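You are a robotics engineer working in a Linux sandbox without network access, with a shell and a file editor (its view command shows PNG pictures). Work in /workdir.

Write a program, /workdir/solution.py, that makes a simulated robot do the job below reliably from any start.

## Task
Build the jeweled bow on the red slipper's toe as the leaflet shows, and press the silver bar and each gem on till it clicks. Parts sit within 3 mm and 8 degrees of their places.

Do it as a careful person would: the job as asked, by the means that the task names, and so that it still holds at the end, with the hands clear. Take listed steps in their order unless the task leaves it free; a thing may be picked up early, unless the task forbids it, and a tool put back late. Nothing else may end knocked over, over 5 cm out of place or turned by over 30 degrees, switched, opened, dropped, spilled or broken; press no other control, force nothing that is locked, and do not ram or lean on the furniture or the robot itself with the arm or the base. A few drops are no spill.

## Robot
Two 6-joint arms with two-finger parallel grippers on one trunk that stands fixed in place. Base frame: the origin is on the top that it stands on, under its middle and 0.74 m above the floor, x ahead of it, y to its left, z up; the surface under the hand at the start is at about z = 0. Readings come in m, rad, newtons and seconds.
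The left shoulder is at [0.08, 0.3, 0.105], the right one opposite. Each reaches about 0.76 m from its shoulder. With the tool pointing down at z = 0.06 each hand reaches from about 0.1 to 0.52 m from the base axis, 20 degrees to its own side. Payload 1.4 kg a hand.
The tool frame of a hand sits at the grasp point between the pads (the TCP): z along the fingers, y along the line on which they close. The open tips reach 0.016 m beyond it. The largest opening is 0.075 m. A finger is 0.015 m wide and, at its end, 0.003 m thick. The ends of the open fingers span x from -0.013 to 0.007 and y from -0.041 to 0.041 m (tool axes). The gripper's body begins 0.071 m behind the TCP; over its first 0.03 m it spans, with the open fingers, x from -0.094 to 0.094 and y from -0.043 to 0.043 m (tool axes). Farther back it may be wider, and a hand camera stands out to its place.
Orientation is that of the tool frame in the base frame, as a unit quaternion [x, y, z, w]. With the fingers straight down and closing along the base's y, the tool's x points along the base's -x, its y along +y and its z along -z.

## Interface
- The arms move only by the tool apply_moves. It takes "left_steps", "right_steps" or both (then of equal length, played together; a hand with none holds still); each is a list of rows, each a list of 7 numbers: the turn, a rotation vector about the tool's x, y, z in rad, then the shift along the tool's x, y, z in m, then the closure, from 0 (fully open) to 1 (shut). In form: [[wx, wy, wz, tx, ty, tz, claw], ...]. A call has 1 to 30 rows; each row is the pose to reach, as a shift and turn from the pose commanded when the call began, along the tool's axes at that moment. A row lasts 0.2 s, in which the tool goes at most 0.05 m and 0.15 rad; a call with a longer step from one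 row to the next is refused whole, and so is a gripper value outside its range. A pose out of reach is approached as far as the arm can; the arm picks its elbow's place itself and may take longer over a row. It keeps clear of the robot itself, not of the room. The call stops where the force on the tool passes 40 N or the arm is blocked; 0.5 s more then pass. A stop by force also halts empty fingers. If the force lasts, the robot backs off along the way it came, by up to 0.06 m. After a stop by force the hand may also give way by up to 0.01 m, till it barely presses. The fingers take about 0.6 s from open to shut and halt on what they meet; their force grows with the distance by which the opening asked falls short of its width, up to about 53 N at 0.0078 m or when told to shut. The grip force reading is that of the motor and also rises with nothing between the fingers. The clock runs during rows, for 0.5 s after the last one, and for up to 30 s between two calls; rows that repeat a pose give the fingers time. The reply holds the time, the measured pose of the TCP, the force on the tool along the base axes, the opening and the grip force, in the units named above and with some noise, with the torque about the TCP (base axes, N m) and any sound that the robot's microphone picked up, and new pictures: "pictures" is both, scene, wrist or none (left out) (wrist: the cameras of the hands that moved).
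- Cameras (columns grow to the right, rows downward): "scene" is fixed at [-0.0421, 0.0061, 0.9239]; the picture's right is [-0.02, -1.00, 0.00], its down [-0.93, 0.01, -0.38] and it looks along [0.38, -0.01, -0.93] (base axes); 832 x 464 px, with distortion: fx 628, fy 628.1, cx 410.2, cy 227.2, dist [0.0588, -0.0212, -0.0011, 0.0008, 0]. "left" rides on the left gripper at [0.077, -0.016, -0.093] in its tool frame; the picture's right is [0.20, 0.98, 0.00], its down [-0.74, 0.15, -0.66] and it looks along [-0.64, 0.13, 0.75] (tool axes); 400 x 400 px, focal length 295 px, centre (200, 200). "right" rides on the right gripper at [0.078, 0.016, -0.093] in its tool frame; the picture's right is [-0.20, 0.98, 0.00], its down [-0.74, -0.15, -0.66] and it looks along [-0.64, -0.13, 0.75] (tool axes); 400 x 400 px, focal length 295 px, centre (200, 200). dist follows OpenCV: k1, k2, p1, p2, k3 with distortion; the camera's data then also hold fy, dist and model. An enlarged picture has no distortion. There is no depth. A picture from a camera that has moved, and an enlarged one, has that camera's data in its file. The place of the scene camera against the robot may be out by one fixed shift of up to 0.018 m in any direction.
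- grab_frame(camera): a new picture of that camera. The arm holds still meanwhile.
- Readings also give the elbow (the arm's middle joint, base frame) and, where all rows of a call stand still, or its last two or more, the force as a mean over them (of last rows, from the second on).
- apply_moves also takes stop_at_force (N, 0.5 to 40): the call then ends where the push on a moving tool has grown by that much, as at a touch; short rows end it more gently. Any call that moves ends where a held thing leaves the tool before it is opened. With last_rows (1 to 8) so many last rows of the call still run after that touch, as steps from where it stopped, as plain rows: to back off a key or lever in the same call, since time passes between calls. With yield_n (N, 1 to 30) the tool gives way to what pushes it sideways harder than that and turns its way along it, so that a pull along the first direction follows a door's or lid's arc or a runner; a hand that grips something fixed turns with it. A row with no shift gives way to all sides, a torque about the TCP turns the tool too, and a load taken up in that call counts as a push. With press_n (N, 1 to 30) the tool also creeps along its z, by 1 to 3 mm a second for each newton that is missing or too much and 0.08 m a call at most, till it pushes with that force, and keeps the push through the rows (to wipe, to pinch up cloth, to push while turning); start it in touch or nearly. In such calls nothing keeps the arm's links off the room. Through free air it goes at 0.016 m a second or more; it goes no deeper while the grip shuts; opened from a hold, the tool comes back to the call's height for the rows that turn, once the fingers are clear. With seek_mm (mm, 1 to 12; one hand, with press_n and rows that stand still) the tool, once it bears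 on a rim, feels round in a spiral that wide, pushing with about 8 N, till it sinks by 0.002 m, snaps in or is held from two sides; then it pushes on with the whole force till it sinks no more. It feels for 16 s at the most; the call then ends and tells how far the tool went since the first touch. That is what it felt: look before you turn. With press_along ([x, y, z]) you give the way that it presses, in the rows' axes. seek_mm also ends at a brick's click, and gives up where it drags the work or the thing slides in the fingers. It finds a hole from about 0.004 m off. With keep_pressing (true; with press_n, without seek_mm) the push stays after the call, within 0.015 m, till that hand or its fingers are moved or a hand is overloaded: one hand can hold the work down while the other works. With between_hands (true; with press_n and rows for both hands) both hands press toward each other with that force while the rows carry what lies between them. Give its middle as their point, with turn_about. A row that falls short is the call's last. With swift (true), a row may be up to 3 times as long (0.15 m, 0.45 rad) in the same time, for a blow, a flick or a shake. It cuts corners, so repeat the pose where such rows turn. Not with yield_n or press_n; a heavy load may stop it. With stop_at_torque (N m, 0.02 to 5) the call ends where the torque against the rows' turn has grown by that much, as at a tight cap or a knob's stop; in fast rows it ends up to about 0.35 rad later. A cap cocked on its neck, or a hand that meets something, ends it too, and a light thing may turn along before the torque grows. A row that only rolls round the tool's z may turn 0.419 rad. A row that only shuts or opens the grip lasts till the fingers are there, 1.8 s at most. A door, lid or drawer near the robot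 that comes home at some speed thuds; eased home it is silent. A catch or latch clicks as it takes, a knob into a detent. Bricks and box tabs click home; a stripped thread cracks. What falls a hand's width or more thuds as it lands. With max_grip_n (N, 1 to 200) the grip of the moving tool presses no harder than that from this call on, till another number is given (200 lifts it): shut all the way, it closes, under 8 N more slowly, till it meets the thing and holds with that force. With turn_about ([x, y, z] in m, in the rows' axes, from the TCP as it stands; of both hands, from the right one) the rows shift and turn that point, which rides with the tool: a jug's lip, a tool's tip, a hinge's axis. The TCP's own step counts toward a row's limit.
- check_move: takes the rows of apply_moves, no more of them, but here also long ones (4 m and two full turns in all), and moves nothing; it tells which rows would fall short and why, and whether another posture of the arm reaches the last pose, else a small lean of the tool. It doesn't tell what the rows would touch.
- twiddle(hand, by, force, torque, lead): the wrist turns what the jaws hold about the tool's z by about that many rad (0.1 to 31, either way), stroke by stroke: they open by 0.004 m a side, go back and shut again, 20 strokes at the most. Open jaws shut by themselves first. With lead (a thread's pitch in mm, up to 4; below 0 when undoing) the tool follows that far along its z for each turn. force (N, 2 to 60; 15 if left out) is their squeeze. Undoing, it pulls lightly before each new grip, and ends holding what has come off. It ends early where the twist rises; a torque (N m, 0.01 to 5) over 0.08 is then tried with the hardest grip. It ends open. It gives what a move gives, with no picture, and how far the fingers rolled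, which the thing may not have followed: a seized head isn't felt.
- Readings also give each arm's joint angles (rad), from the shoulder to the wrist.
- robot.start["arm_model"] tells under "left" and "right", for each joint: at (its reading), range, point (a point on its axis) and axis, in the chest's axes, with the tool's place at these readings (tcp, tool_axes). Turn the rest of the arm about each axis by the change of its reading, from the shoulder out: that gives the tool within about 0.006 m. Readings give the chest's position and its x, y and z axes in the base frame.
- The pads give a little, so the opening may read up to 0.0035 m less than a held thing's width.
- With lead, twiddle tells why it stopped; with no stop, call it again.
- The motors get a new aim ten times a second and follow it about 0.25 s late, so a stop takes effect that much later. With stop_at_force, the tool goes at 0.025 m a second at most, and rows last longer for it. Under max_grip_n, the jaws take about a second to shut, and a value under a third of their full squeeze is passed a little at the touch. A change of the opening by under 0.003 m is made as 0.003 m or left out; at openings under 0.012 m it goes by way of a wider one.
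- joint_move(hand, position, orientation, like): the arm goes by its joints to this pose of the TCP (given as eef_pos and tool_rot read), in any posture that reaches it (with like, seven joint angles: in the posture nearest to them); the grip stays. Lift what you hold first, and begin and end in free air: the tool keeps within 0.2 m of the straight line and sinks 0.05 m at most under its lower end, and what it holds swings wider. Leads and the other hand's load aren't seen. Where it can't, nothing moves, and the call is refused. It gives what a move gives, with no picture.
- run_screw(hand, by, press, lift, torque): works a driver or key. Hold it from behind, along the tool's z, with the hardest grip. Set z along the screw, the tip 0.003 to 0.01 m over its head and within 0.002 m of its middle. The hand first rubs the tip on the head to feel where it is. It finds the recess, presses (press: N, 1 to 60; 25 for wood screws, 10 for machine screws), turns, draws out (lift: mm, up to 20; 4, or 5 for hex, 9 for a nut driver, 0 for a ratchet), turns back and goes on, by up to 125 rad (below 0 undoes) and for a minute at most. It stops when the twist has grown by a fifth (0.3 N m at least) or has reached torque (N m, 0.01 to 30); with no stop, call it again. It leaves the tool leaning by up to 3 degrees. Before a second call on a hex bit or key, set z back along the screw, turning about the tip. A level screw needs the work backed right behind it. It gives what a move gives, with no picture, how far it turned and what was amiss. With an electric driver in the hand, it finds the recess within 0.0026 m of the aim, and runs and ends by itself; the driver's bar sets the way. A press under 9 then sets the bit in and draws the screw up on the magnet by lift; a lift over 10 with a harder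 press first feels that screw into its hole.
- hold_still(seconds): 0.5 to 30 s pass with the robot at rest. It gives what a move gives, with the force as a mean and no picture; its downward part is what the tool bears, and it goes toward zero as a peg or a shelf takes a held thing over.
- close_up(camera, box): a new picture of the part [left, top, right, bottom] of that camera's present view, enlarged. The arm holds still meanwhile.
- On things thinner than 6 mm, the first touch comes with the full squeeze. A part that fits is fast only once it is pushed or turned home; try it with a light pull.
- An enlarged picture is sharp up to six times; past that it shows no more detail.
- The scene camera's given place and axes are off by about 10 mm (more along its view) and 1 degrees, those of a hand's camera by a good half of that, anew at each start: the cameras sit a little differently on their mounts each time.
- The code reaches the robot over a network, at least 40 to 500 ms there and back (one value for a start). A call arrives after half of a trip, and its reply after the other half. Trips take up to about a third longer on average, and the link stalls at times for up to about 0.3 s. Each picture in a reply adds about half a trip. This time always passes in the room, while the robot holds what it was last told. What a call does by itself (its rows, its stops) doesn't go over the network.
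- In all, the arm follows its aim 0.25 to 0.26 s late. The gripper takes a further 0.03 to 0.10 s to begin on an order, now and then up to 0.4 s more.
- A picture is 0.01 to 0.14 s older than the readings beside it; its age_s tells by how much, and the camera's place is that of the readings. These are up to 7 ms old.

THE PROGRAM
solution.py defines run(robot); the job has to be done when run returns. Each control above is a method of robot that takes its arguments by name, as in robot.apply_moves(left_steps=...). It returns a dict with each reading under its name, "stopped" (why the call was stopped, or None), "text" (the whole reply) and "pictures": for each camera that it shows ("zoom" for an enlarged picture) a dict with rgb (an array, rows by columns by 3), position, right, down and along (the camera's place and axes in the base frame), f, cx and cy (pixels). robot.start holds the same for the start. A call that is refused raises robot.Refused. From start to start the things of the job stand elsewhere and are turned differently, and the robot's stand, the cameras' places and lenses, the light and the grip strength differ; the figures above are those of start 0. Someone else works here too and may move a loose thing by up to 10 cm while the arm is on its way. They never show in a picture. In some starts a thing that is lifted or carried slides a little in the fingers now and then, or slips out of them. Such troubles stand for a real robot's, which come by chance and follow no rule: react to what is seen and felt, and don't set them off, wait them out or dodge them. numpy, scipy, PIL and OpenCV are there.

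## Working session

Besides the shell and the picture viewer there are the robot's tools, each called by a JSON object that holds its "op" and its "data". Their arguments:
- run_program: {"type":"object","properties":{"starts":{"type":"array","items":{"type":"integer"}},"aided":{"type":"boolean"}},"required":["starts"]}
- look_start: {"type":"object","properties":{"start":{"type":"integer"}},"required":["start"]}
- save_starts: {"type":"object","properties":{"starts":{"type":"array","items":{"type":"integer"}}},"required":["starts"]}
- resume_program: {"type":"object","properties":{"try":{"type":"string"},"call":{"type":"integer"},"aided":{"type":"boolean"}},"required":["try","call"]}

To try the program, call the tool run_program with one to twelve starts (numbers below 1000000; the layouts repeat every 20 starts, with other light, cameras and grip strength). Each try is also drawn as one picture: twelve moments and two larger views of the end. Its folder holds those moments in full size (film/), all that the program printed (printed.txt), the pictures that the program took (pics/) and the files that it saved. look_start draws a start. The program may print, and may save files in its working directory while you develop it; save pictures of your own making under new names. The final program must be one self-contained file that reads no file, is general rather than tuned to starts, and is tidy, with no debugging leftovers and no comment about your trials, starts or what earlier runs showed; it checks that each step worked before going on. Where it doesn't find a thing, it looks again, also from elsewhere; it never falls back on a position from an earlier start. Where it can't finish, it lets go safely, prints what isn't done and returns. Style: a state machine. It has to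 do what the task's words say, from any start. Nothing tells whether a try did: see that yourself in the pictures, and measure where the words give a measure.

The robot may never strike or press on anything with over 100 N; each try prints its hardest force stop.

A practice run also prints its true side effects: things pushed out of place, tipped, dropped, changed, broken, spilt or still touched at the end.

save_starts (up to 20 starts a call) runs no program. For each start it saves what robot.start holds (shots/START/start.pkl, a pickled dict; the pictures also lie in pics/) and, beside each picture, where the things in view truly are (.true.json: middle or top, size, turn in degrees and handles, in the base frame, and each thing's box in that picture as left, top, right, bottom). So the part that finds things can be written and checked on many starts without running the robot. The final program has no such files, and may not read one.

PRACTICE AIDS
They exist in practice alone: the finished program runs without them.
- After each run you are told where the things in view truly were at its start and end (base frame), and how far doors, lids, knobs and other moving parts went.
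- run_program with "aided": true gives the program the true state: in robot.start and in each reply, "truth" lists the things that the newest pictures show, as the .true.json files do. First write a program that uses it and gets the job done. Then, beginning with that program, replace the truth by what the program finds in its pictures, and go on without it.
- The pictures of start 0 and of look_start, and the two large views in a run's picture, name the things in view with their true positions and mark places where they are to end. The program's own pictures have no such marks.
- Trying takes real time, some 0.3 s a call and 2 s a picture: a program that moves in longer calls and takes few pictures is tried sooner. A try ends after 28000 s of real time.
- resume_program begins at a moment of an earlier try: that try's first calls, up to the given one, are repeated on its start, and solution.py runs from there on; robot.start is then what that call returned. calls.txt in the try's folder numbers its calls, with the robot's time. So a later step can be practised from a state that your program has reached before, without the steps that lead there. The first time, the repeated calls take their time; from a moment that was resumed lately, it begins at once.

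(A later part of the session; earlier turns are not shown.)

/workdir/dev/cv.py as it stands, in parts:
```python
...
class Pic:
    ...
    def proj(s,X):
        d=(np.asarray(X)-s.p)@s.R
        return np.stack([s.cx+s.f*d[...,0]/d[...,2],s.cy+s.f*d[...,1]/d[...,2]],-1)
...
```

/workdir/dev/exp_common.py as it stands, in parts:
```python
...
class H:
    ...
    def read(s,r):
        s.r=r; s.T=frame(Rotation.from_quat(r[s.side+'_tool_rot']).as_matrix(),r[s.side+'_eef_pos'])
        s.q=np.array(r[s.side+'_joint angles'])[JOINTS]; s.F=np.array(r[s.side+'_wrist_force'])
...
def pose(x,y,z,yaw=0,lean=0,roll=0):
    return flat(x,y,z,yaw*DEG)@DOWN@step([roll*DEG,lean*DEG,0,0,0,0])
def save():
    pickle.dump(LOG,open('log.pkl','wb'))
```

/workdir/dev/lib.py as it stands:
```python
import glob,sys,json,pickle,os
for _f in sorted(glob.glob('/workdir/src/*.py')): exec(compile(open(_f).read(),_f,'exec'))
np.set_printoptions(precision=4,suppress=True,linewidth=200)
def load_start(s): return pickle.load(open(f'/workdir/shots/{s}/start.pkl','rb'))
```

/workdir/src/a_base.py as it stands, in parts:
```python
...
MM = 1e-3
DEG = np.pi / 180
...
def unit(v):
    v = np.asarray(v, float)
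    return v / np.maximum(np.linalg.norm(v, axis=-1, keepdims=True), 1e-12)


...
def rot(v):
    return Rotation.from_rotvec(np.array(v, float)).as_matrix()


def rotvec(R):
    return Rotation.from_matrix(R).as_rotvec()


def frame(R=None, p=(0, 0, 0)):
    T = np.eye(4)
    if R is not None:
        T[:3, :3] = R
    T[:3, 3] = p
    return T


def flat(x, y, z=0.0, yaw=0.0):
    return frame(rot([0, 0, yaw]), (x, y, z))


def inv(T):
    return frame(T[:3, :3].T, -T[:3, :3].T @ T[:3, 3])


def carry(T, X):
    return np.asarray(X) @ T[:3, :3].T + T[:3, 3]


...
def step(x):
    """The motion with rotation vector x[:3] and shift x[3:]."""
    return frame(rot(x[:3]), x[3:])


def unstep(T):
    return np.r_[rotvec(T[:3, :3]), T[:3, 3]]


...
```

View /workdir/v.png

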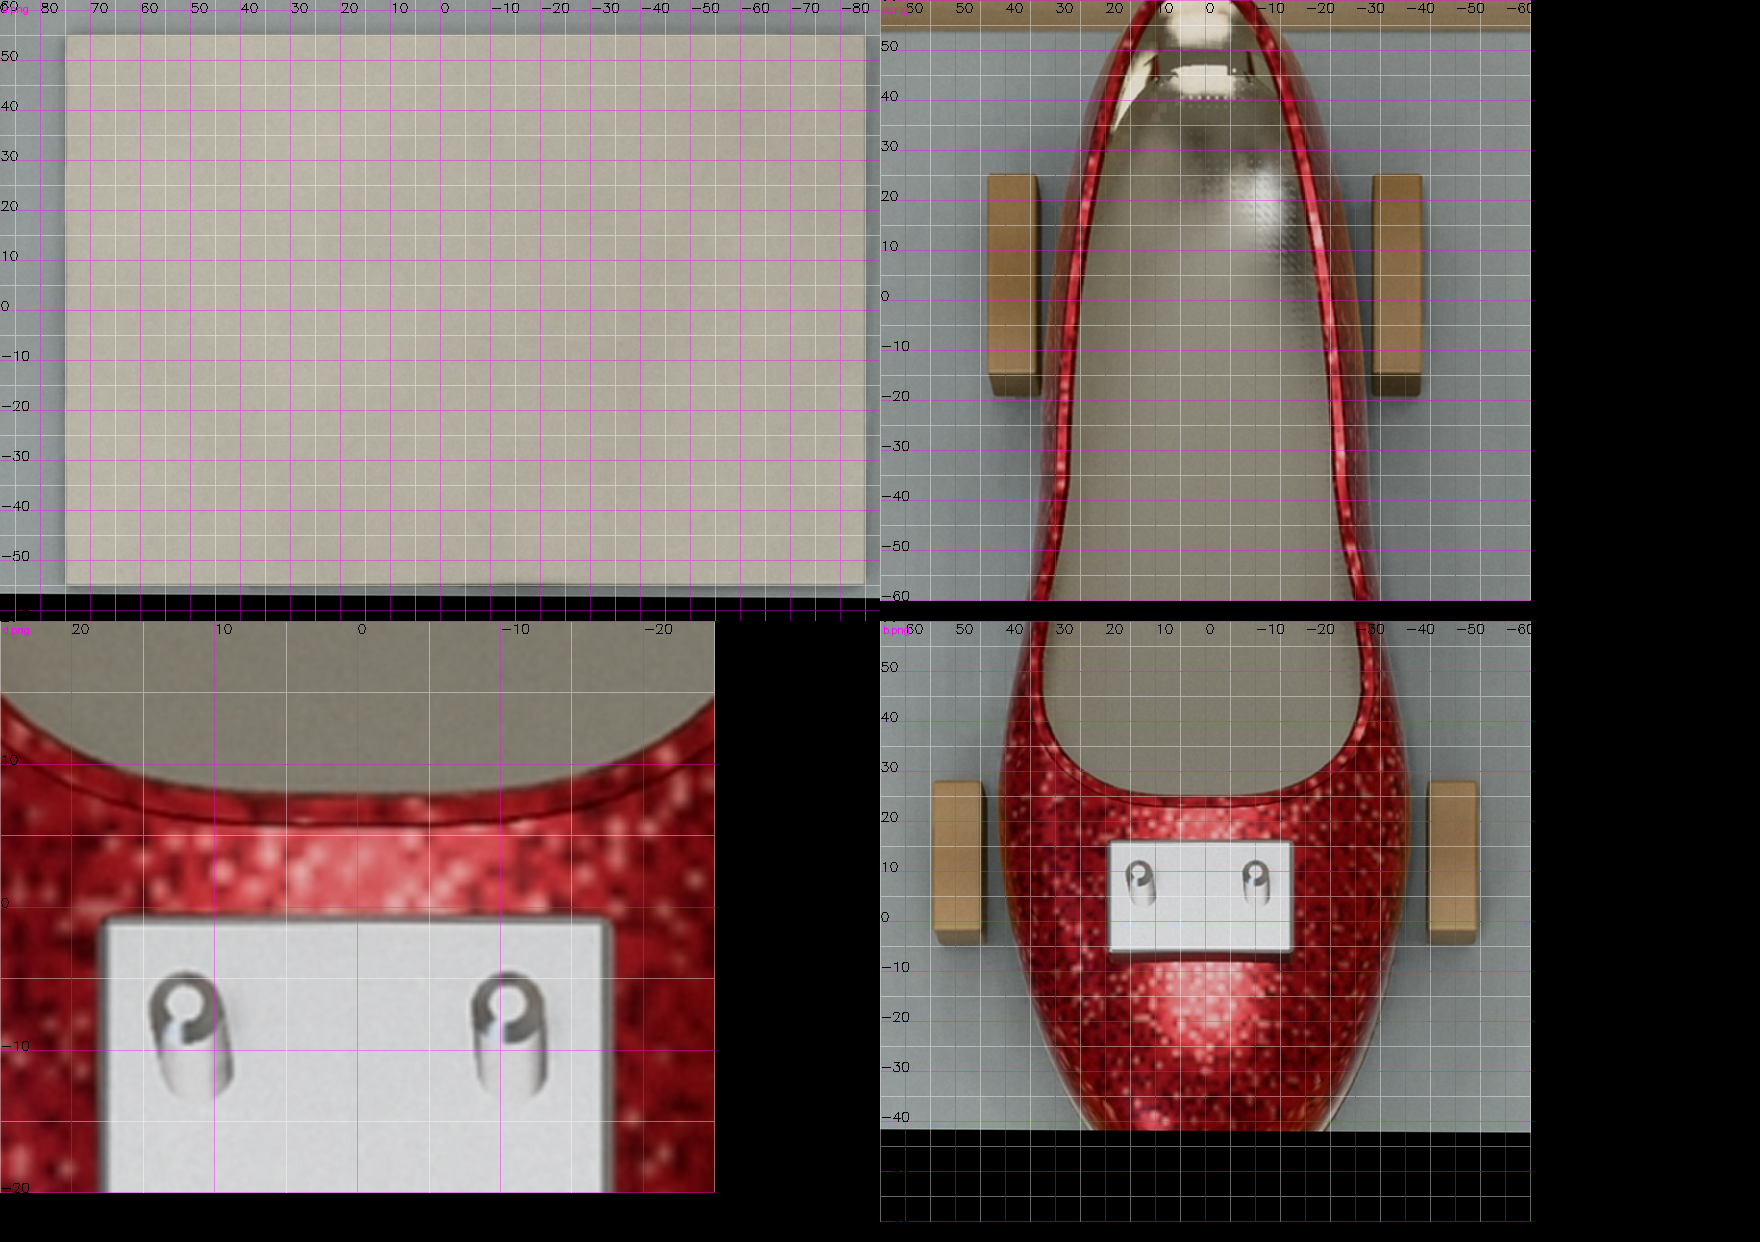

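```bash
cd /workdir; cat > dev/colors.py <<'E'
exec(open('dev/lib.py').read())
from PIL import Image
# colours of things from the truth boxes, white balanced on the board
import sys; sys.path.insert(0,'dev')
from cv import Pic
D=pickle.load(open('dev/scenecal.pkl','rb'))
for s in (6,0,7):
    ps,B=D[s]; p=ps[0]
    def col(q,r=1):
        uv=p.proj(B+np.array(q)*1e-3).astype(int); return p.rgb[uv[1]-r:uv[1]+r+1,uv[0]-r:uv[0]+r+1].reshape(-1,3).mean(0)
    w=col((0,120,12))
    print(s,'board',w)
    for n,q in dict(pad=(-50,-150,15),table=(-160,0,0),table2=(-170,60,0),blue=(-45,125,25),red=(65,160,27),gold=(75,-160,26),bar=(-50,220,26),shoe=(-20,34,45),block=(65,38,28),plate=(-63,0,62)).items():
        c=col(q)/w; print('  ',n,c,c/c.sum())
E
python3 dev/colors.py
```

```text
6 board [141.1111 147.     145.2222]
   pad [1.2819 1.2063 1.1201] [0.3553 0.3343 0.3104]
   table [1.1205 0.8246 0.6389] [0.4336 0.3191 0.2472]
   table2 [1.237  1.0106 0.7689] [0.4101 0.335  0.2549]
   blue [0.137  0.4112 0.8623] [0.0971 0.2915 0.6113]
   red [0.8362 0.2154 0.2173] [0.659  0.1698 0.1712]
   gold [0.926  0.6765 0.0643] [0.5556 0.4059 0.0386]
   bar [0.9528 0.9221 0.9334] [0.3393 0.3284 0.3324]
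   shoe [0.615  0.1844 0.1729] [0.6325 0.1897 0.1778]
   block [0.8646 0.6311 0.3902] [0.4584 0.3347 0.2069]
   plate [1.4795 1.4293 1.4568] [0.3389 0.3274 0.3337]
0 board [201.     204.3333 188.1111]
   pad [1.1874 1.1207 1.0484] [0.3538 0.3339 0.3124]
   table [1.0287 0.7178 0.5659] [0.4449 0.3104 0.2447]
   table2 [1.1973 0.9913 0.772 ] [0.4044 0.3348 0.2608]
   blue [0.1233 0.3698 0.7584] [0.0985 0.2955 0.606 ]
   red [0.7977 0.2083 0.1943] [0.6646 0.1735 0.1619]
   gold [0.7988 0.5775 0.0567] [0.5574 0.403  0.0396]
   bar [0.733  0.702  0.7058] [0.3424 0.3279 0.3297]
   shoe [0.5567 0.106  0.0821] [0.7474 0.1424 0.1102]
   block [0.8811 0.6455 0.3957] [0.4584 0.3358 0.2059]
   plate [1.0039 0.9647 0.9705] [0.3416 0.3282 0.3302]
7 board [89.7778 93.6667 87.3333]
   pad [2.4604 2.2906 2.2277] [0.3526 0.3282 0.3192]
   table [1.9356 1.3523 1.0293] [0.4484 0.3132 0.2384]
   table2 [1.9319 1.5706 1.2061] [0.4103 0.3336 0.2561]
   blue [0.0483 0.3191 0.7824] [0.042  0.2775 0.6805]
   red [1.198  0.2954 0.2519] [0.6864 0.1692 0.1443]
   gold [1.646  1.191  0.1323] [0.5543 0.4011 0.0446]
   bar [1.0569 1.0083 1.0496] [0.3393 0.3237 0.337 ]
   shoe [0.8973 0.5718 0.3461] [0.4943 0.315  0.1907]
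   block [1.224  0.9858 0.7494] [0.4136 0.3331 0.2532]
   plate [1.2042 1.1566 1.2176] [0.3365 0.3232 0.3403]
```

```bash
cd /workdir; cat > src/c_shapes.py <<'E'

# ---------------------------------------------------------------- shapes

# Shares of red, green and blue in each surface, with the board's grey as white.
TINTS = {
    "board": (0.333, 0.333, 0.333), "pad": (0.354, 0.333, 0.313), "wood": (0.44, 0.33, 0.23),
    "silver": (0.34, 0.328, 0.332), "paper": (0.35, 0.33, 0.32), "finger": (0.34, 0.33, 0.33),
    "red": (0.69, 0.16, 0.15), "gold": (0.556, 0.403, 0.041), "blue": (0.09, 0.29, 0.62),
    "green": (0.06, 0.68, 0.26), "other": (0.333, 0.333, 0.333),
}
PAINT = {name: i for i, name in enumerate(TINTS)}
TINT = np.array(list(TINTS.values()))


class Shape:
    """Convex pieces, each given as (corners in mm, paint) or (corners, paint, False) if its
    outline is too rough to be measured."""

    def __init__(self, pieces):
        planes, ends, faces, owner, self.first, self.corners = [], [], [], [], [], []
        for k, piece in enumerate(pieces):
            X = np.asarray(piece[0], float) * MM
            hull = ConvexHull(X)
            keep = np.unique(np.round(hull.equations * [1, 1, 1, 1e3], 3), axis=0, return_index=True)[1]
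            self.first.append(len(planes))
            self.corners.append(X[hull.vertices])
            planes.extend(hull.equations[keep])
            for i, others in enumerate(hull.neighbors if len(piece) == 2 else []):
                for c, j in enumerate(others):
                    n, m = hull.equations[i, :3], hull.equations[j, :3]
                    if j > i and n @ m < 0.9999:
                        a, b = X[np.delete(hull.simplices[i], c)]
                        cuts = np.linspace(a, b, int(np.linalg.norm(b - a) / 0.012) + 2)
                        for pair in zip(cuts, cuts[1:]):
                            ends.append(pair)
                            faces.append((n, m))
                            owner.append(k)
        self.planes = np.array(planes)
        self.paint = np.array([PAINT[piece[1]] for piece in pieces])
        self.ends = np.array(ends).reshape(-1, 2, 3)
        self.faces = np.array(faces).reshape(-1, 2, 3)
        self.owner = np.array(owner, int)
        self.points = np.vstack(self.corners)
        self.low, self.high = self.points.min(0), self.points.max(0)

    def cast(self, eye, rays):
        """Where each ray first meets the shape (in ray lengths) and the paint there."""
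        gap = self.planes[:, :3] @ eye + self.planes[:, 3]
        rate = rays @ self.planes[:, :3].T
        t = -gap / np.where(np.abs(rate) < 1e-12, 1e-12, rate)
        enter = np.maximum.reduceat(np.where(rate <= -1e-12, t, 0.0), self.first, axis=1)
        leave = np.minimum.reduceat(np.where(rate > -1e-12, t, np.inf), self.first, axis=1)
        enter[enter >= leave] = np.inf
        return enter.min(1), self.paint[enter.argmin(1)]

    def distance(self, X):
        """A lower bound on how far each point is from the shape; negative inside."""
        out = np.maximum(self.low - X, X - self.high).max(1)
        near = out < 0.04
        gaps = X[near] @ self.planes[:, :3].T + self.planes[:, 3]
        out[near] = np.maximum(out[near], np.maximum.reduceat(gaps, self.first, axis=1).min(1))
        return out


def prism(outline, low, high):
    return [(x, y, z) for x, y in outline for z in (low, high)]


def block(x0, x1, y0, y1, z0, z1):
    return prism([(x0, y0), (x1, y0), (x1, y1), (x0, y1)], z0, z1)


def ring(x, y, radius, z, sides=20):
    a = np.arange(sides) * 2 * np.pi / sides
    return [(x + radius * c, y + radius * s, z) for c, s in zip(np.cos(a), np.sin(a))]


def mirrored(points):
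    return [(p[0], -p[1], *p[2:]) for p in points]


def rounded(outline, radii):
    """A convex outline with its corners rounded."""
    P, out = np.array(outline, float), []
    for before, p, after, r in zip(np.roll(P, 1, 0), P, np.roll(P, -1, 0), radii):
        u, v = unit(before - p), unit(after - p)
        centre = p + unit(u + v) * r / np.sqrt((1 - u @ v) / 2)
        a, b = (p + w * ((centre - p) @ w) - centre for w in (u, v))
        out += [centre + r * unit(a + s * (b - a)) for s in np.linspace(0, 1, 5)] if r else [p]
    return out


def bow_shape(waist, length, width, thickness, paint):
    wing = prism(rounded([(waist, 17), (width, length), (-width, length), (-waist, 17)], [0, 4, 4, 0]),
                 0, thickness)
    return Shape([(block(-waist, waist, -17, 17, 0, thickness), paint), (wing, paint), (mirrored(wing), paint)])


def ribbon_shape():
    halves = [prism(o, 0, 5) for o in ([(-4, 0), (-4, 17), (-44, 40), (-41, 27), (-12, 2)],
                                       [(-4, 0), (-4, 5), (-41, 27), (-52, 20), (-12, 0)])]
    pieces = [block(-4, 12, -17, 17, 0, 5)] + halves + [mirrored(h) for h in halves]
    return Shape([(p, "blue") for p in pieces])


SOCKETS = {"square": 0.0, "green": 19.3, "blue": 37.0}


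def bar_shape():
    base = prism(rounded([(10, 46), (-10, 46), (-10, -46), (10, -46)], [4] * 4), 0, 5)
    pieces = [base, block(-9.7, 9.7, -9.7, 9.7, 5, 8)]
    for y, r in ((SOCKETS["green"], 8.7), (SOCKETS["blue"], 8.2)):
        pieces += [ring(0, s * y, r, 5) + ring(0, s * y, r, 8) for s in (1, -1)]
    return Shape([(p, "silver") for p in pieces])


def round_gem_shape(r, paint):
    levels = [(r, 0), (r, 7), (0.8 * r, 10.3), (0.45 * r, 12.5)]
    return Shape([(sum((ring(0, 0, a, z, 12) for a, z in levels), []), paint)])


def square_gem_shape():
    levels = [(8, 0), (8, 7), (6.6, 10.3), (4.6, 12.5)]
    return Shape([(sum((block(-a, a, -a, a, z, z) for a, z in levels), []), "red")])


def board_shape():
    blocks = [block(-62, -32, 44.5, 54.5, 12, 28), block(45, 85, 33.5, 43.5, 12, 28)]
    pieces = [(block(-120, 120, -280, 280, 11.9, 12), "board"),
              (block(-120, 120, -280, 280, 0, 11.9), "wood", False),
              (block(-105, 5, -255, -95, 12, 15), "pad")]
    return Shape(pieces + [(b, "wood") for b in blocks + [mirrored(b) for b in blocks]])


def slipper_shape():
    """In the frame of the plate's top, midway between the pins."""
    def section(x, half, top):
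        return [(x, s * half * a, z) for s in (1, -1)
                for a, z in ((1, -50), (1, (top - 50) / 2), (0.8, top - 0.2 * (top + 50)), (0.35, top))]
    toe = section(-50, 6, -34) + section(-42, 19, -25) + section(-25, 30, -15) + section(-5, 38, -6) + section(18, 41, -3)
    back = section(18, 41, -3) + section(80, 34, -5) + section(140, 28, 8) + section(176, 10, 12)
    pins = [ring(0, y, 2.5, 0) + ring(0, y, 2.5, 20) + ring(0, y, 1.3, 22) for y in (11, -11)]
    return Shape([(toe, "red", False), (back, "other", False), (block(-11.5, 11.5, -18, 18, -12, 0), "silver")]
                 + [(p, "silver") for p in pins])


TABLE = Shape([(block(-300, 900, -900, 1200, -30, 0), "wood", False)])
BOARD = board_shape()
SLIPPER = slipper_shape()

E
cat > src/d_track.py <<'E'

# ---------------------------------------------------------------- measuring outlines

class View:
    """A picture; `pose` is where the robot says that its camera is."""

    def __init__(self, picture):
        self.rgb = np.asarray(picture["rgb"], np.float32)
        self.f = float(picture["f"])
        self.centre = np.array([picture["cx"], picture["cy"]], float) - 0.5
        self.size = np.array(self.rgb.shape[1::-1])
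        axes = np.array([picture["right"], picture["down"], picture["along"]], float).T
        self.pose = frame(rot(rotvec(axes)), picture["position"])
        self.white = np.ones(3)
        self.cache = {}

    def features(self, blur):
        """Shares of red, green and blue and the logarithm of the brightness."""
        if blur not in self.cache:
            c = cv2.GaussianBlur(self.rgb, (0, 0), blur) / self.white.astype(np.float32) + 5
            total = c.sum(2, keepdims=True)
            self.cache[blur] = np.dstack([c / total, np.log(total)])
        return self.cache[blur]

    def project(self, X):
        return self.centre + self.f * X[..., :2] / np.maximum(X[..., 2:], 1e-6)

    def rays(self, uv):
        uv = np.asarray(uv, float)
        return np.concatenate([(uv - self.centre) / self.f, np.ones(uv.shape[:-1] + (1,))], -1)

    def holds(self, uv, border=0):
        return np.all((uv >= border) & (uv <= self.size - 1 - border), -1)


def sample(image, uv):
    uv = uv.astype(np.float32)
    return cv2.remap(image, uv[..., 0], uv[..., 1], cv2.INTER_LINEAR, borderMode=cv2.BORDER_REPLICATE)


def cast(scene, rays):
    """First hits of camera rays on a list of (shape, pose in the camera's frame)."""
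    depth, paint = np.full(len(rays), np.inf), np.full(len(rays), PAINT["other"])
    for shape, T in scene:
        t, p = shape.cast(inv(T)[:3, 3], rays @ T[:3, :3])
        nearer = t < depth
        depth[nearer], paint[nearer] = t[nearer], p[nearer]
    return depth, paint


def contrast_table():
    """For each pair of paints: how the features should step, how they are weighed, and
    whether the step may go either way."""
    n = len(TINT)
    change, weight, either = np.zeros((n, n, 4)), np.zeros((n, n, 4)), np.zeros((n, n), bool)
    change[..., :3] = TINT[:, None] - TINT[None]
    weight[np.linalg.norm(change, axis=2) > 0.08, :3] = 1

    def by_brightness(a, b, amount, tint=0.0):
        for i, j, s in ((PAINT[a], PAINT[b], 1), (PAINT[b], PAINT[a], -1)):
            change[i, j, 3], weight[i, j] = s * amount, (tint, tint, tint, 0.2)

    for name in ("board", "pad", "wood", "paper", "other", "silver"):
        by_brightness("finger", name, -0.8)
    by_brightness("pad", "board", 0.18, tint=1.0)
    by_brightness("silver", "board", 0.2)
    by_brightness("silver", "pad", 0.2)
    for name in ("board", "pad"):
        either[PAINT["silver"], PAINT[name]] = either[PAINT[name], PAINT["silver"]] = True
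    for name in TINTS:
        if name != "finger":
            weight[PAINT["other"], PAINT[name]] = weight[PAINT[name], PAINT["other"]] = 0
    return change, weight, either


CHANGE, WEIGHT, EITHER = contrast_table()


class Outline:
    """Points on the visible outline of `parts`, (shape, pose in the frame T) each."""

    def __init__(self, view, T, parts, others, count=250, gap=3.0):
        scene = [(s, T @ P) for s, P in parts] + list(others)
        ends, out, paint, part = [], [], [], []
        for k, (shape, P) in enumerate(parts):
            C = T @ P
            facing = np.einsum("efk,ek->ef", shape.faces, inv(C)[:3, 3] - shape.ends[:, 0]) > 0
            rim = facing[:, 0] != facing[:, 1]
            ends.append(carry(C, shape.ends[rim]))
            out.append(shape.faces[rim].sum(1) @ C[:3, :3].T)
            paint.append(shape.paint[shape.owner[rim]])
            part.append(np.full(rim.sum(), k))
        ends, out, paint, part = map(np.concatenate, (ends, out, paint, part))
        uv = view.project(ends)
        length = np.linalg.norm(uv[:, 1] - uv[:, 0], axis=1)
        seen = (ends[..., 2].min(1) > 0.02) & view.holds(uv.mean(1), -length[:, None] / 2)
        run = np.r_[0, np.cumsum(length * seen)]
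        spacing = max(2.0, run[-1] / (3 * count))
        at = np.arange(spacing / 2, run[-1], spacing)
        e = np.searchsorted(run, at, side="right") - 1
        X = ends[e, 0] + ((at - run[e]) / length[e])[:, None] * (ends[e, 1] - ends[e, 0])
        along = unit(uv[e, 1] - uv[e, 0])
        n = np.c_[along[:, 1], -along[:, 0]]
        plane = np.cross(ends[e, 0], ends[e, 1])
        n *= np.sign(np.sum(plane[:, :2] * n, 1) * np.sum(plane * out[e], 1))[:, None]
        u, inner = view.project(X), paint[e]
        keep = view.holds(u, 4)
        X, u, n, inner, part = X[keep], u[keep], n[keep], inner[keep], part[e][keep]
        depth, found = cast(scene, view.rays(np.vstack([u + d * n for d in (-gap, -0.1, 0.1, gap)])))
        depth, found = depth.reshape(4, -1), found.reshape(4, -1)
        outer = found[3]
        keep = ((found[0] == inner) & (depth[1] > X[:, 2] - 0.004) & (depth[2] > X[:, 2] - 0.0005)
                & (found[2] != inner) & (TINT_GAP[found[2], outer] < 0.08) & WEIGHT[inner, outer].any(1))
        keep = np.flatnonzero(keep)
        keep = keep[np.linspace(0, len(keep) - 1, min(len(keep), count)).astype(int)]
        self.view, self.T = view, T
        self.X, self.u, self.n = carry(inv(T), X[keep]), u[keep], n[keep]
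        self.inner, self.outer, self.part = inner[keep], outer[keep], part[keep]
        self.weight = WEIGHT[self.inner, self.outer]
        self.change = CHANGE[self.inner, self.outer] * self.weight

    def jacobian(self, T):
        """The points in the picture, and how they move with a small step of the frame T."""
        C = carry(T, self.X)
        D = np.zeros((len(C), 2, 3))
        D[:, 0, 0] = D[:, 1, 1] = 1
        D[:, :, 2] = -C[:, :2] / C[:, 2:]
        D = (D * (self.view.f / C[:, 2])[:, None, None]) @ T[:3, :3]
        return self.view.project(C), np.concatenate([np.cross(self.X[:, None], D), D], 2)

    def likeness(self, jump):
        """How well steps in the features (points by trials by 4) match: about 1 if they do."""
        size = np.linalg.norm(self.change, axis=1)[:, None]
        jump = jump * self.weight[:, None] / size[..., None]
        share = np.einsum("ptk,pk->pt", jump, self.change / size)
        astray = np.sqrt(np.maximum(np.sum(jump * jump, 2) - share ** 2, 0))
        either = EITHER[self.inner, self.outer][:, None]
        return np.where(either, np.abs(share), share) - 1.2 * astray

    def snap(self, reach):
        """Finds each point's edge in the picture, within `reach` px along its normal."""
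        view, w = self.view, 6
        s = np.arange(-2 * int(reach + 1) - w - 6, 2 * int(reach + 1) + w + 7) / 2
        uv = self.u[:, None] + s[:, None] * self.n[:, None]
        total = np.cumsum(sample(view.features(0.6), uv), 1)
        jump = (total[:, w:-w - 1] - total[:, :-2 * w - 1] - total[:, 2 * w + 1:] + total[:, w + 1:-w]) / w
        where = s[w + 1:-w]
        like = self.likeness(jump) * view.holds(uv[:, w + 1:-w], 2)
        peak = np.zeros_like(like, bool)
        peak[:, 5:-5] = (like[:, 5:-5] >= like[:, 4:-6]) & (like[:, 5:-5] >= like[:, 6:-4])
        merit = np.minimum(like, 1.0) * peak / (1 + (where / reach) ** 2)
        best, rows = merit.argmax(1), np.arange(len(merit))
        self.found = merit[rows, best] > 0.18
        a, b = TINT[self.inner], TINT[self.outer]
        swap = (np.linalg.norm(a - 1 / 3, axis=1) < np.linalg.norm(b - 1 / 3, axis=1))[:, None]
        plain = unit(np.where(swap, a, b))
        channel = (a - b) - plain * np.sum((a - b) * plain, 1, keepdims=True)
        channel = np.where(self.weight[:, 3:] > 0, np.sign(jump[rows, best, 3:]), channel)
        level = np.einsum("psk,pk->ps", sample(view.rgb, uv) / view.white, channel)
        near = np.clip(best, 5, len(where) - 6)[:, None] + w + 1 + np.arange(-4, 5)
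        slope = np.maximum(level[rows[:, None], near - 1] - level[rows[:, None], near + 1], 1e-6) ** 2
        self.edge = self.u + self.n * (np.sum(slope * s[near], 1) / slope.sum(1))[:, None]


TINT_GAP = np.linalg.norm(TINT[:, None] - TINT[None], axis=2)


class Fit:
    """A measured pose: the share of the outline that was found, its length in px, and the
    information that it gives on a step of the pose."""

    def __init__(self, T, share=0.0, points=0, information=np.zeros((6, 6)), outlines=()):
        self.T, self.share, self.points = T, share, points
        self.information, self.outlines = information, outlines


def spread(turn, shift):
    """The prior of a pose: columns are its independent errors, from sizes in degrees and mm."""
    return np.diag(np.r_[np.broadcast_to(turn, 3) * DEG, np.broadcast_to(shift, 3) * MM])


def search(view, T, prior, parts, others):
    """The error within the prior at which the outline matches best, by shrinking random trials."""
    rng = np.random.default_rng(0)
    z, scatter = np.zeros(prior.shape[1]), np.eye(prior.shape[1]) * 1.2
    for _ in range(7):
        P = T @ step(prior @ z)
        line = Outline(view, P, parts, others, count=140)
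        if len(line.X) < 8:
            break
        J = line.jacobian(P)[1] @ prior
        size = np.sqrt(np.mean(np.sum(np.einsum("pk,pkz->pz", line.n, J @ scatter) ** 2, 1)))
        if size < 1.5:
            break
        trials = rng.standard_normal((900, len(z))) @ scatter.T
        trials[0] = 0
        uv = line.u[:, None] + np.einsum("pkz,tz->ptk", J, trials)
        blur = 1.0 if size < 6 else 2.0 if size < 14 else 3.5
        image, across = view.features(blur), line.n[:, None] * (1 + 1.4 * blur)
        like = line.likeness(sample(image, uv - across) - sample(image, uv + across))
        score = np.mean(np.clip(like, 0, 0.8) * view.holds(uv), 0) - 0.002 * np.sum((z + trials) ** 2, 1)
        best = trials[np.argsort(-score)[:25]]
        z = z + best[0]
        around = best - best[0]
        scatter = np.linalg.cholesky(0.5 * around.T @ around / len(best) + 0.03 * scatter @ scatter.T)
    return z


def measure(views, T, prior, parts, others=(), wide=True):
    """Fits the pose T (in the camera's frame) that carries `parts` to pictures from one place."""
    z = search(views[0], T, prior, parts, others) if wide else np.zeros(prior.shape[1])
    P, lines = T @ step(prior @ z), []
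    rounds = [(views[:1], 7), (views[:1], 4)] + [(views, 5)] * (len(views) > 1) + [(views, 3)]
    for some, reach in rounds:
        lines = [line for line in (Outline(v, P, parts, others) for v in some) if len(line.X)]
        if not lines:
            return Fit(T)
        for line in lines:
            line.snap(reach)
        for loose in (0.5 * reach, 0.3 * reach, 0.9, 0.9):
            information, pull = np.zeros((6, 6)), np.zeros(6)
            for line in lines:
                u, J = line.jacobian(P)
                J, miss = np.einsum("pk,pkx->px", line.n, J), np.sum(line.n * (line.edge - u), 1)
                noise = np.hypot(0.4, 0.06 * MM * line.view.f / carry(P, line.X)[:, 2])
                weight = line.found / (1 + (miss / (2 * noise * loose)) ** 2) ** 2 / noise ** 2
                weight *= min(1.0, 50 / max(line.found.sum(), 1))
                information += J.T @ (J * weight[:, None])
                pull += J.T @ (weight * miss)
                line.miss = miss
                line.good = line.found & (np.abs(miss) < 3 * noise)
            z = z + np.linalg.solve(prior.T @ information @ prior + np.eye(len(z)), prior.T @ pull - z)
            P = T @ step(prior @ z)
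    good = np.concatenate([line.good for line in lines])
    return Fit(P, good.mean(), good.sum(), information, lines)

E
cat >> dev/lib.py <<'E'
from PIL import Image
def load_view(path):
    j=json.load(open(path.replace('.png','.json'))); j['rgb']=np.array(Image.open(path).convert('RGB')); return View(j)
def draw(view,lines=(),scale=2,extra=()):
    im=cv2.resize(np.clip(view.rgb,0,255).astype(np.uint8),None,fx=scale,fy=scale,interpolation=cv2.INTER_CUBIC)
    for l in lines:
        if l.view is not view: continue
        good=getattr(l,'good',np.ones(len(l.u),bool))
        u=l.u if not hasattr(l,'miss') else l.edge-l.n*l.miss[:,None]
        for p,g in zip(u,good): cv2.circle(im,tuple(np.round((p+.5)*scale-.5).astype(int)),1,(0,255,0) if g else (255,0,255),-1)
    for p in extra: cv2.circle(im,tuple(np.round((np.array(p)+.5)*scale-.5).astype(int)),2,(0,255,255),-1)
    return im
def sheet(ims,cols,out='v.png',labels=None):
    H=max(i.shape[0] for i in ims); W=max(i.shape[1] for i in ims)
    M=np.zeros((H*((len(ims)+cols-1)//cols),W*cols,3),np.uint8)
    for k,i in enumerate(ims):
        i=np.ascontiguousarray(i)
        if labels: cv2.putText(i,str(labels[k]),(3,14),0,.5,(255,0,255),1)
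        M[(k//cols)*H:(k//cols)*H+i.shape[0],(k%cols)*W:(k%cols)*W+i.shape[1]]=i
    Image.fromarray(M).save(out)
def wire(im,view,shape,T,scale=2,col=(0,255,255)):
    for X in shape.corners:
        h=ConvexHull(X); C=carry(T,X)
        if C[:,2].min()<0.01: continue
        uv=(view.project(C)+.5)*scale-.5; eye=inv(T)[:3,3]
        fr=h.equations[:,:3]@eye+h.equations[:,3]>0
        for i,o in enumerate(h.neighbors):
            for c,j in enumerate(o):
                if j>i and (fr[i] or fr[j]) and h.equations[i,:3]@h.equations[j,:3]<.9999:
                    a,b=uv[np.delete(h.simplices[i],c)]
                    cv2.line(im,tuple((a*16).astype(int)),tuple((b*16).astype(int)),col,1,cv2.LINE_AA,4)
    return im
E
cat > dev/world0.py <<'E'
exec(open('/workdir/dev/lib.py').read())
SH=dict(ribbon=ribbon_shape(),large=bow_shape(13,60,29,7,'red'),small=bow_shape(12,50,20,6,'gold'),bar=bar_shape())
HOME=dict(ribbon=flat(-.045,.125,.02),large=flat(.065,.19,.02),small=flat(.075,-.19,.02),bar=flat(-.05,.22,.02,np.pi/2))
PLATE=flat(-.063,0,.062)
def world(): return [(BOARD,np.eye(4)),(SLIPPER,PLATE),(TABLE,np.eye(4))]+[(SH[k],HOME[k]) for k in SH]
def adjoint(T):
    R,p=T[:3,:3],T[:3,3]; A=np.zeros((6,6)); A[:3,:3]=A[3:,3:]=R; A[3:,:3]=np.cross(p,R.T).T; return A
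BOARDS={s:[t for t in json.load(open(f'/workdir/shots/{s}/pics/000_scene.true.json'))['things'] if 'board' in t['name']][0]['centre'][:2] for s in range(20)}
E
cat > dev/t2.py <<'E'
exec(open('/workdir/dev/world0.py').read())
import time
ims=[];CAL={}
for s in (6,0,12,7):
    vs=[load_view(f) for f in sorted(glob.glob(f'runs/005_start{s}/pics/*_zoom.png'))]
    B=flat(*BOARDS[s]); T=inv(vs[0].pose)@B
    t=time.time()
    f=measure(vs[:1],T,adjoint(inv(T))@spread(1,12),world())
    print(s,f.share,f.points,unstep(inv(vs[0].pose)@B@inv(f.T)),time.time()-t)
    W=world(); f=measure(vs[1:]+vs[:1],f.T,adjoint(inv(T))@spread(1,12),[W[0]]+W[3:6],[(a,f.T@b) for a,b in W[1:3]],wide=False) if 0 else measure(vs,f.T,adjoint(inv(T))@spread(1,12),[W[0]]+W[3:6],[(a,f.T@b) for a,b in W[1:3]],wide=False)
    print(s,f.share,f.points,unstep(inv(vs[0].pose)@B@inv(f.T)),time.time()-t)
    CAL[s]=f.T
    if s in (12,7):
        for k in (5,8,9,10):
            im=draw(vs[k],f.outlines,1)
            if k>=8:
                for a,b in (W[1],W[6]): wire(im,vs[k],a,f.T@b,1)
            ims.append(im)
pickle.dump(CAL,open('dev/cal2.pkl','wb'))
sheet(ims,2)
E
python3 dev/t2.py
```

```text
6 0.968 242 [ 0.0032 -0.0167 -0.0117  0.0059  0.0006  0.0019] 0.17098784446716309
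6 0.831076923076923 2701 [ 0.0048 -0.0193 -0.0117  0.0087  0.0025  0.0014] 0.6752493381500244
0 0.968 242 [-0.006   0.0015  0.0084 -0.0013  0.0094 -0.0208] 0.17415404319763184
0 0.7821538461538462 2542 [-0.006   0.0009  0.0083 -0.0005  0.0096 -0.021 ] 0.5602297782897949
12 0.936 234 [-0.0161  0.0157 -0.0201 -0.0055  0.0047  0.0015] 0.1369645595550537
12 0.6691682301438399 2140 [-0.0173  0.0162 -0.0215 -0.0058  0.0035  0.0003] 0.5026261806488037
7 0.976 244 [ 0.0167 -0.0033  0.     -0.0046  0.0113 -0.0156] 0.13566231727600098
7 0.7513846153846154 2442 [ 0.0165 -0.0028 -0.0001 -0.0049  0.0114 -0.0158] 0.5243213176727295
```

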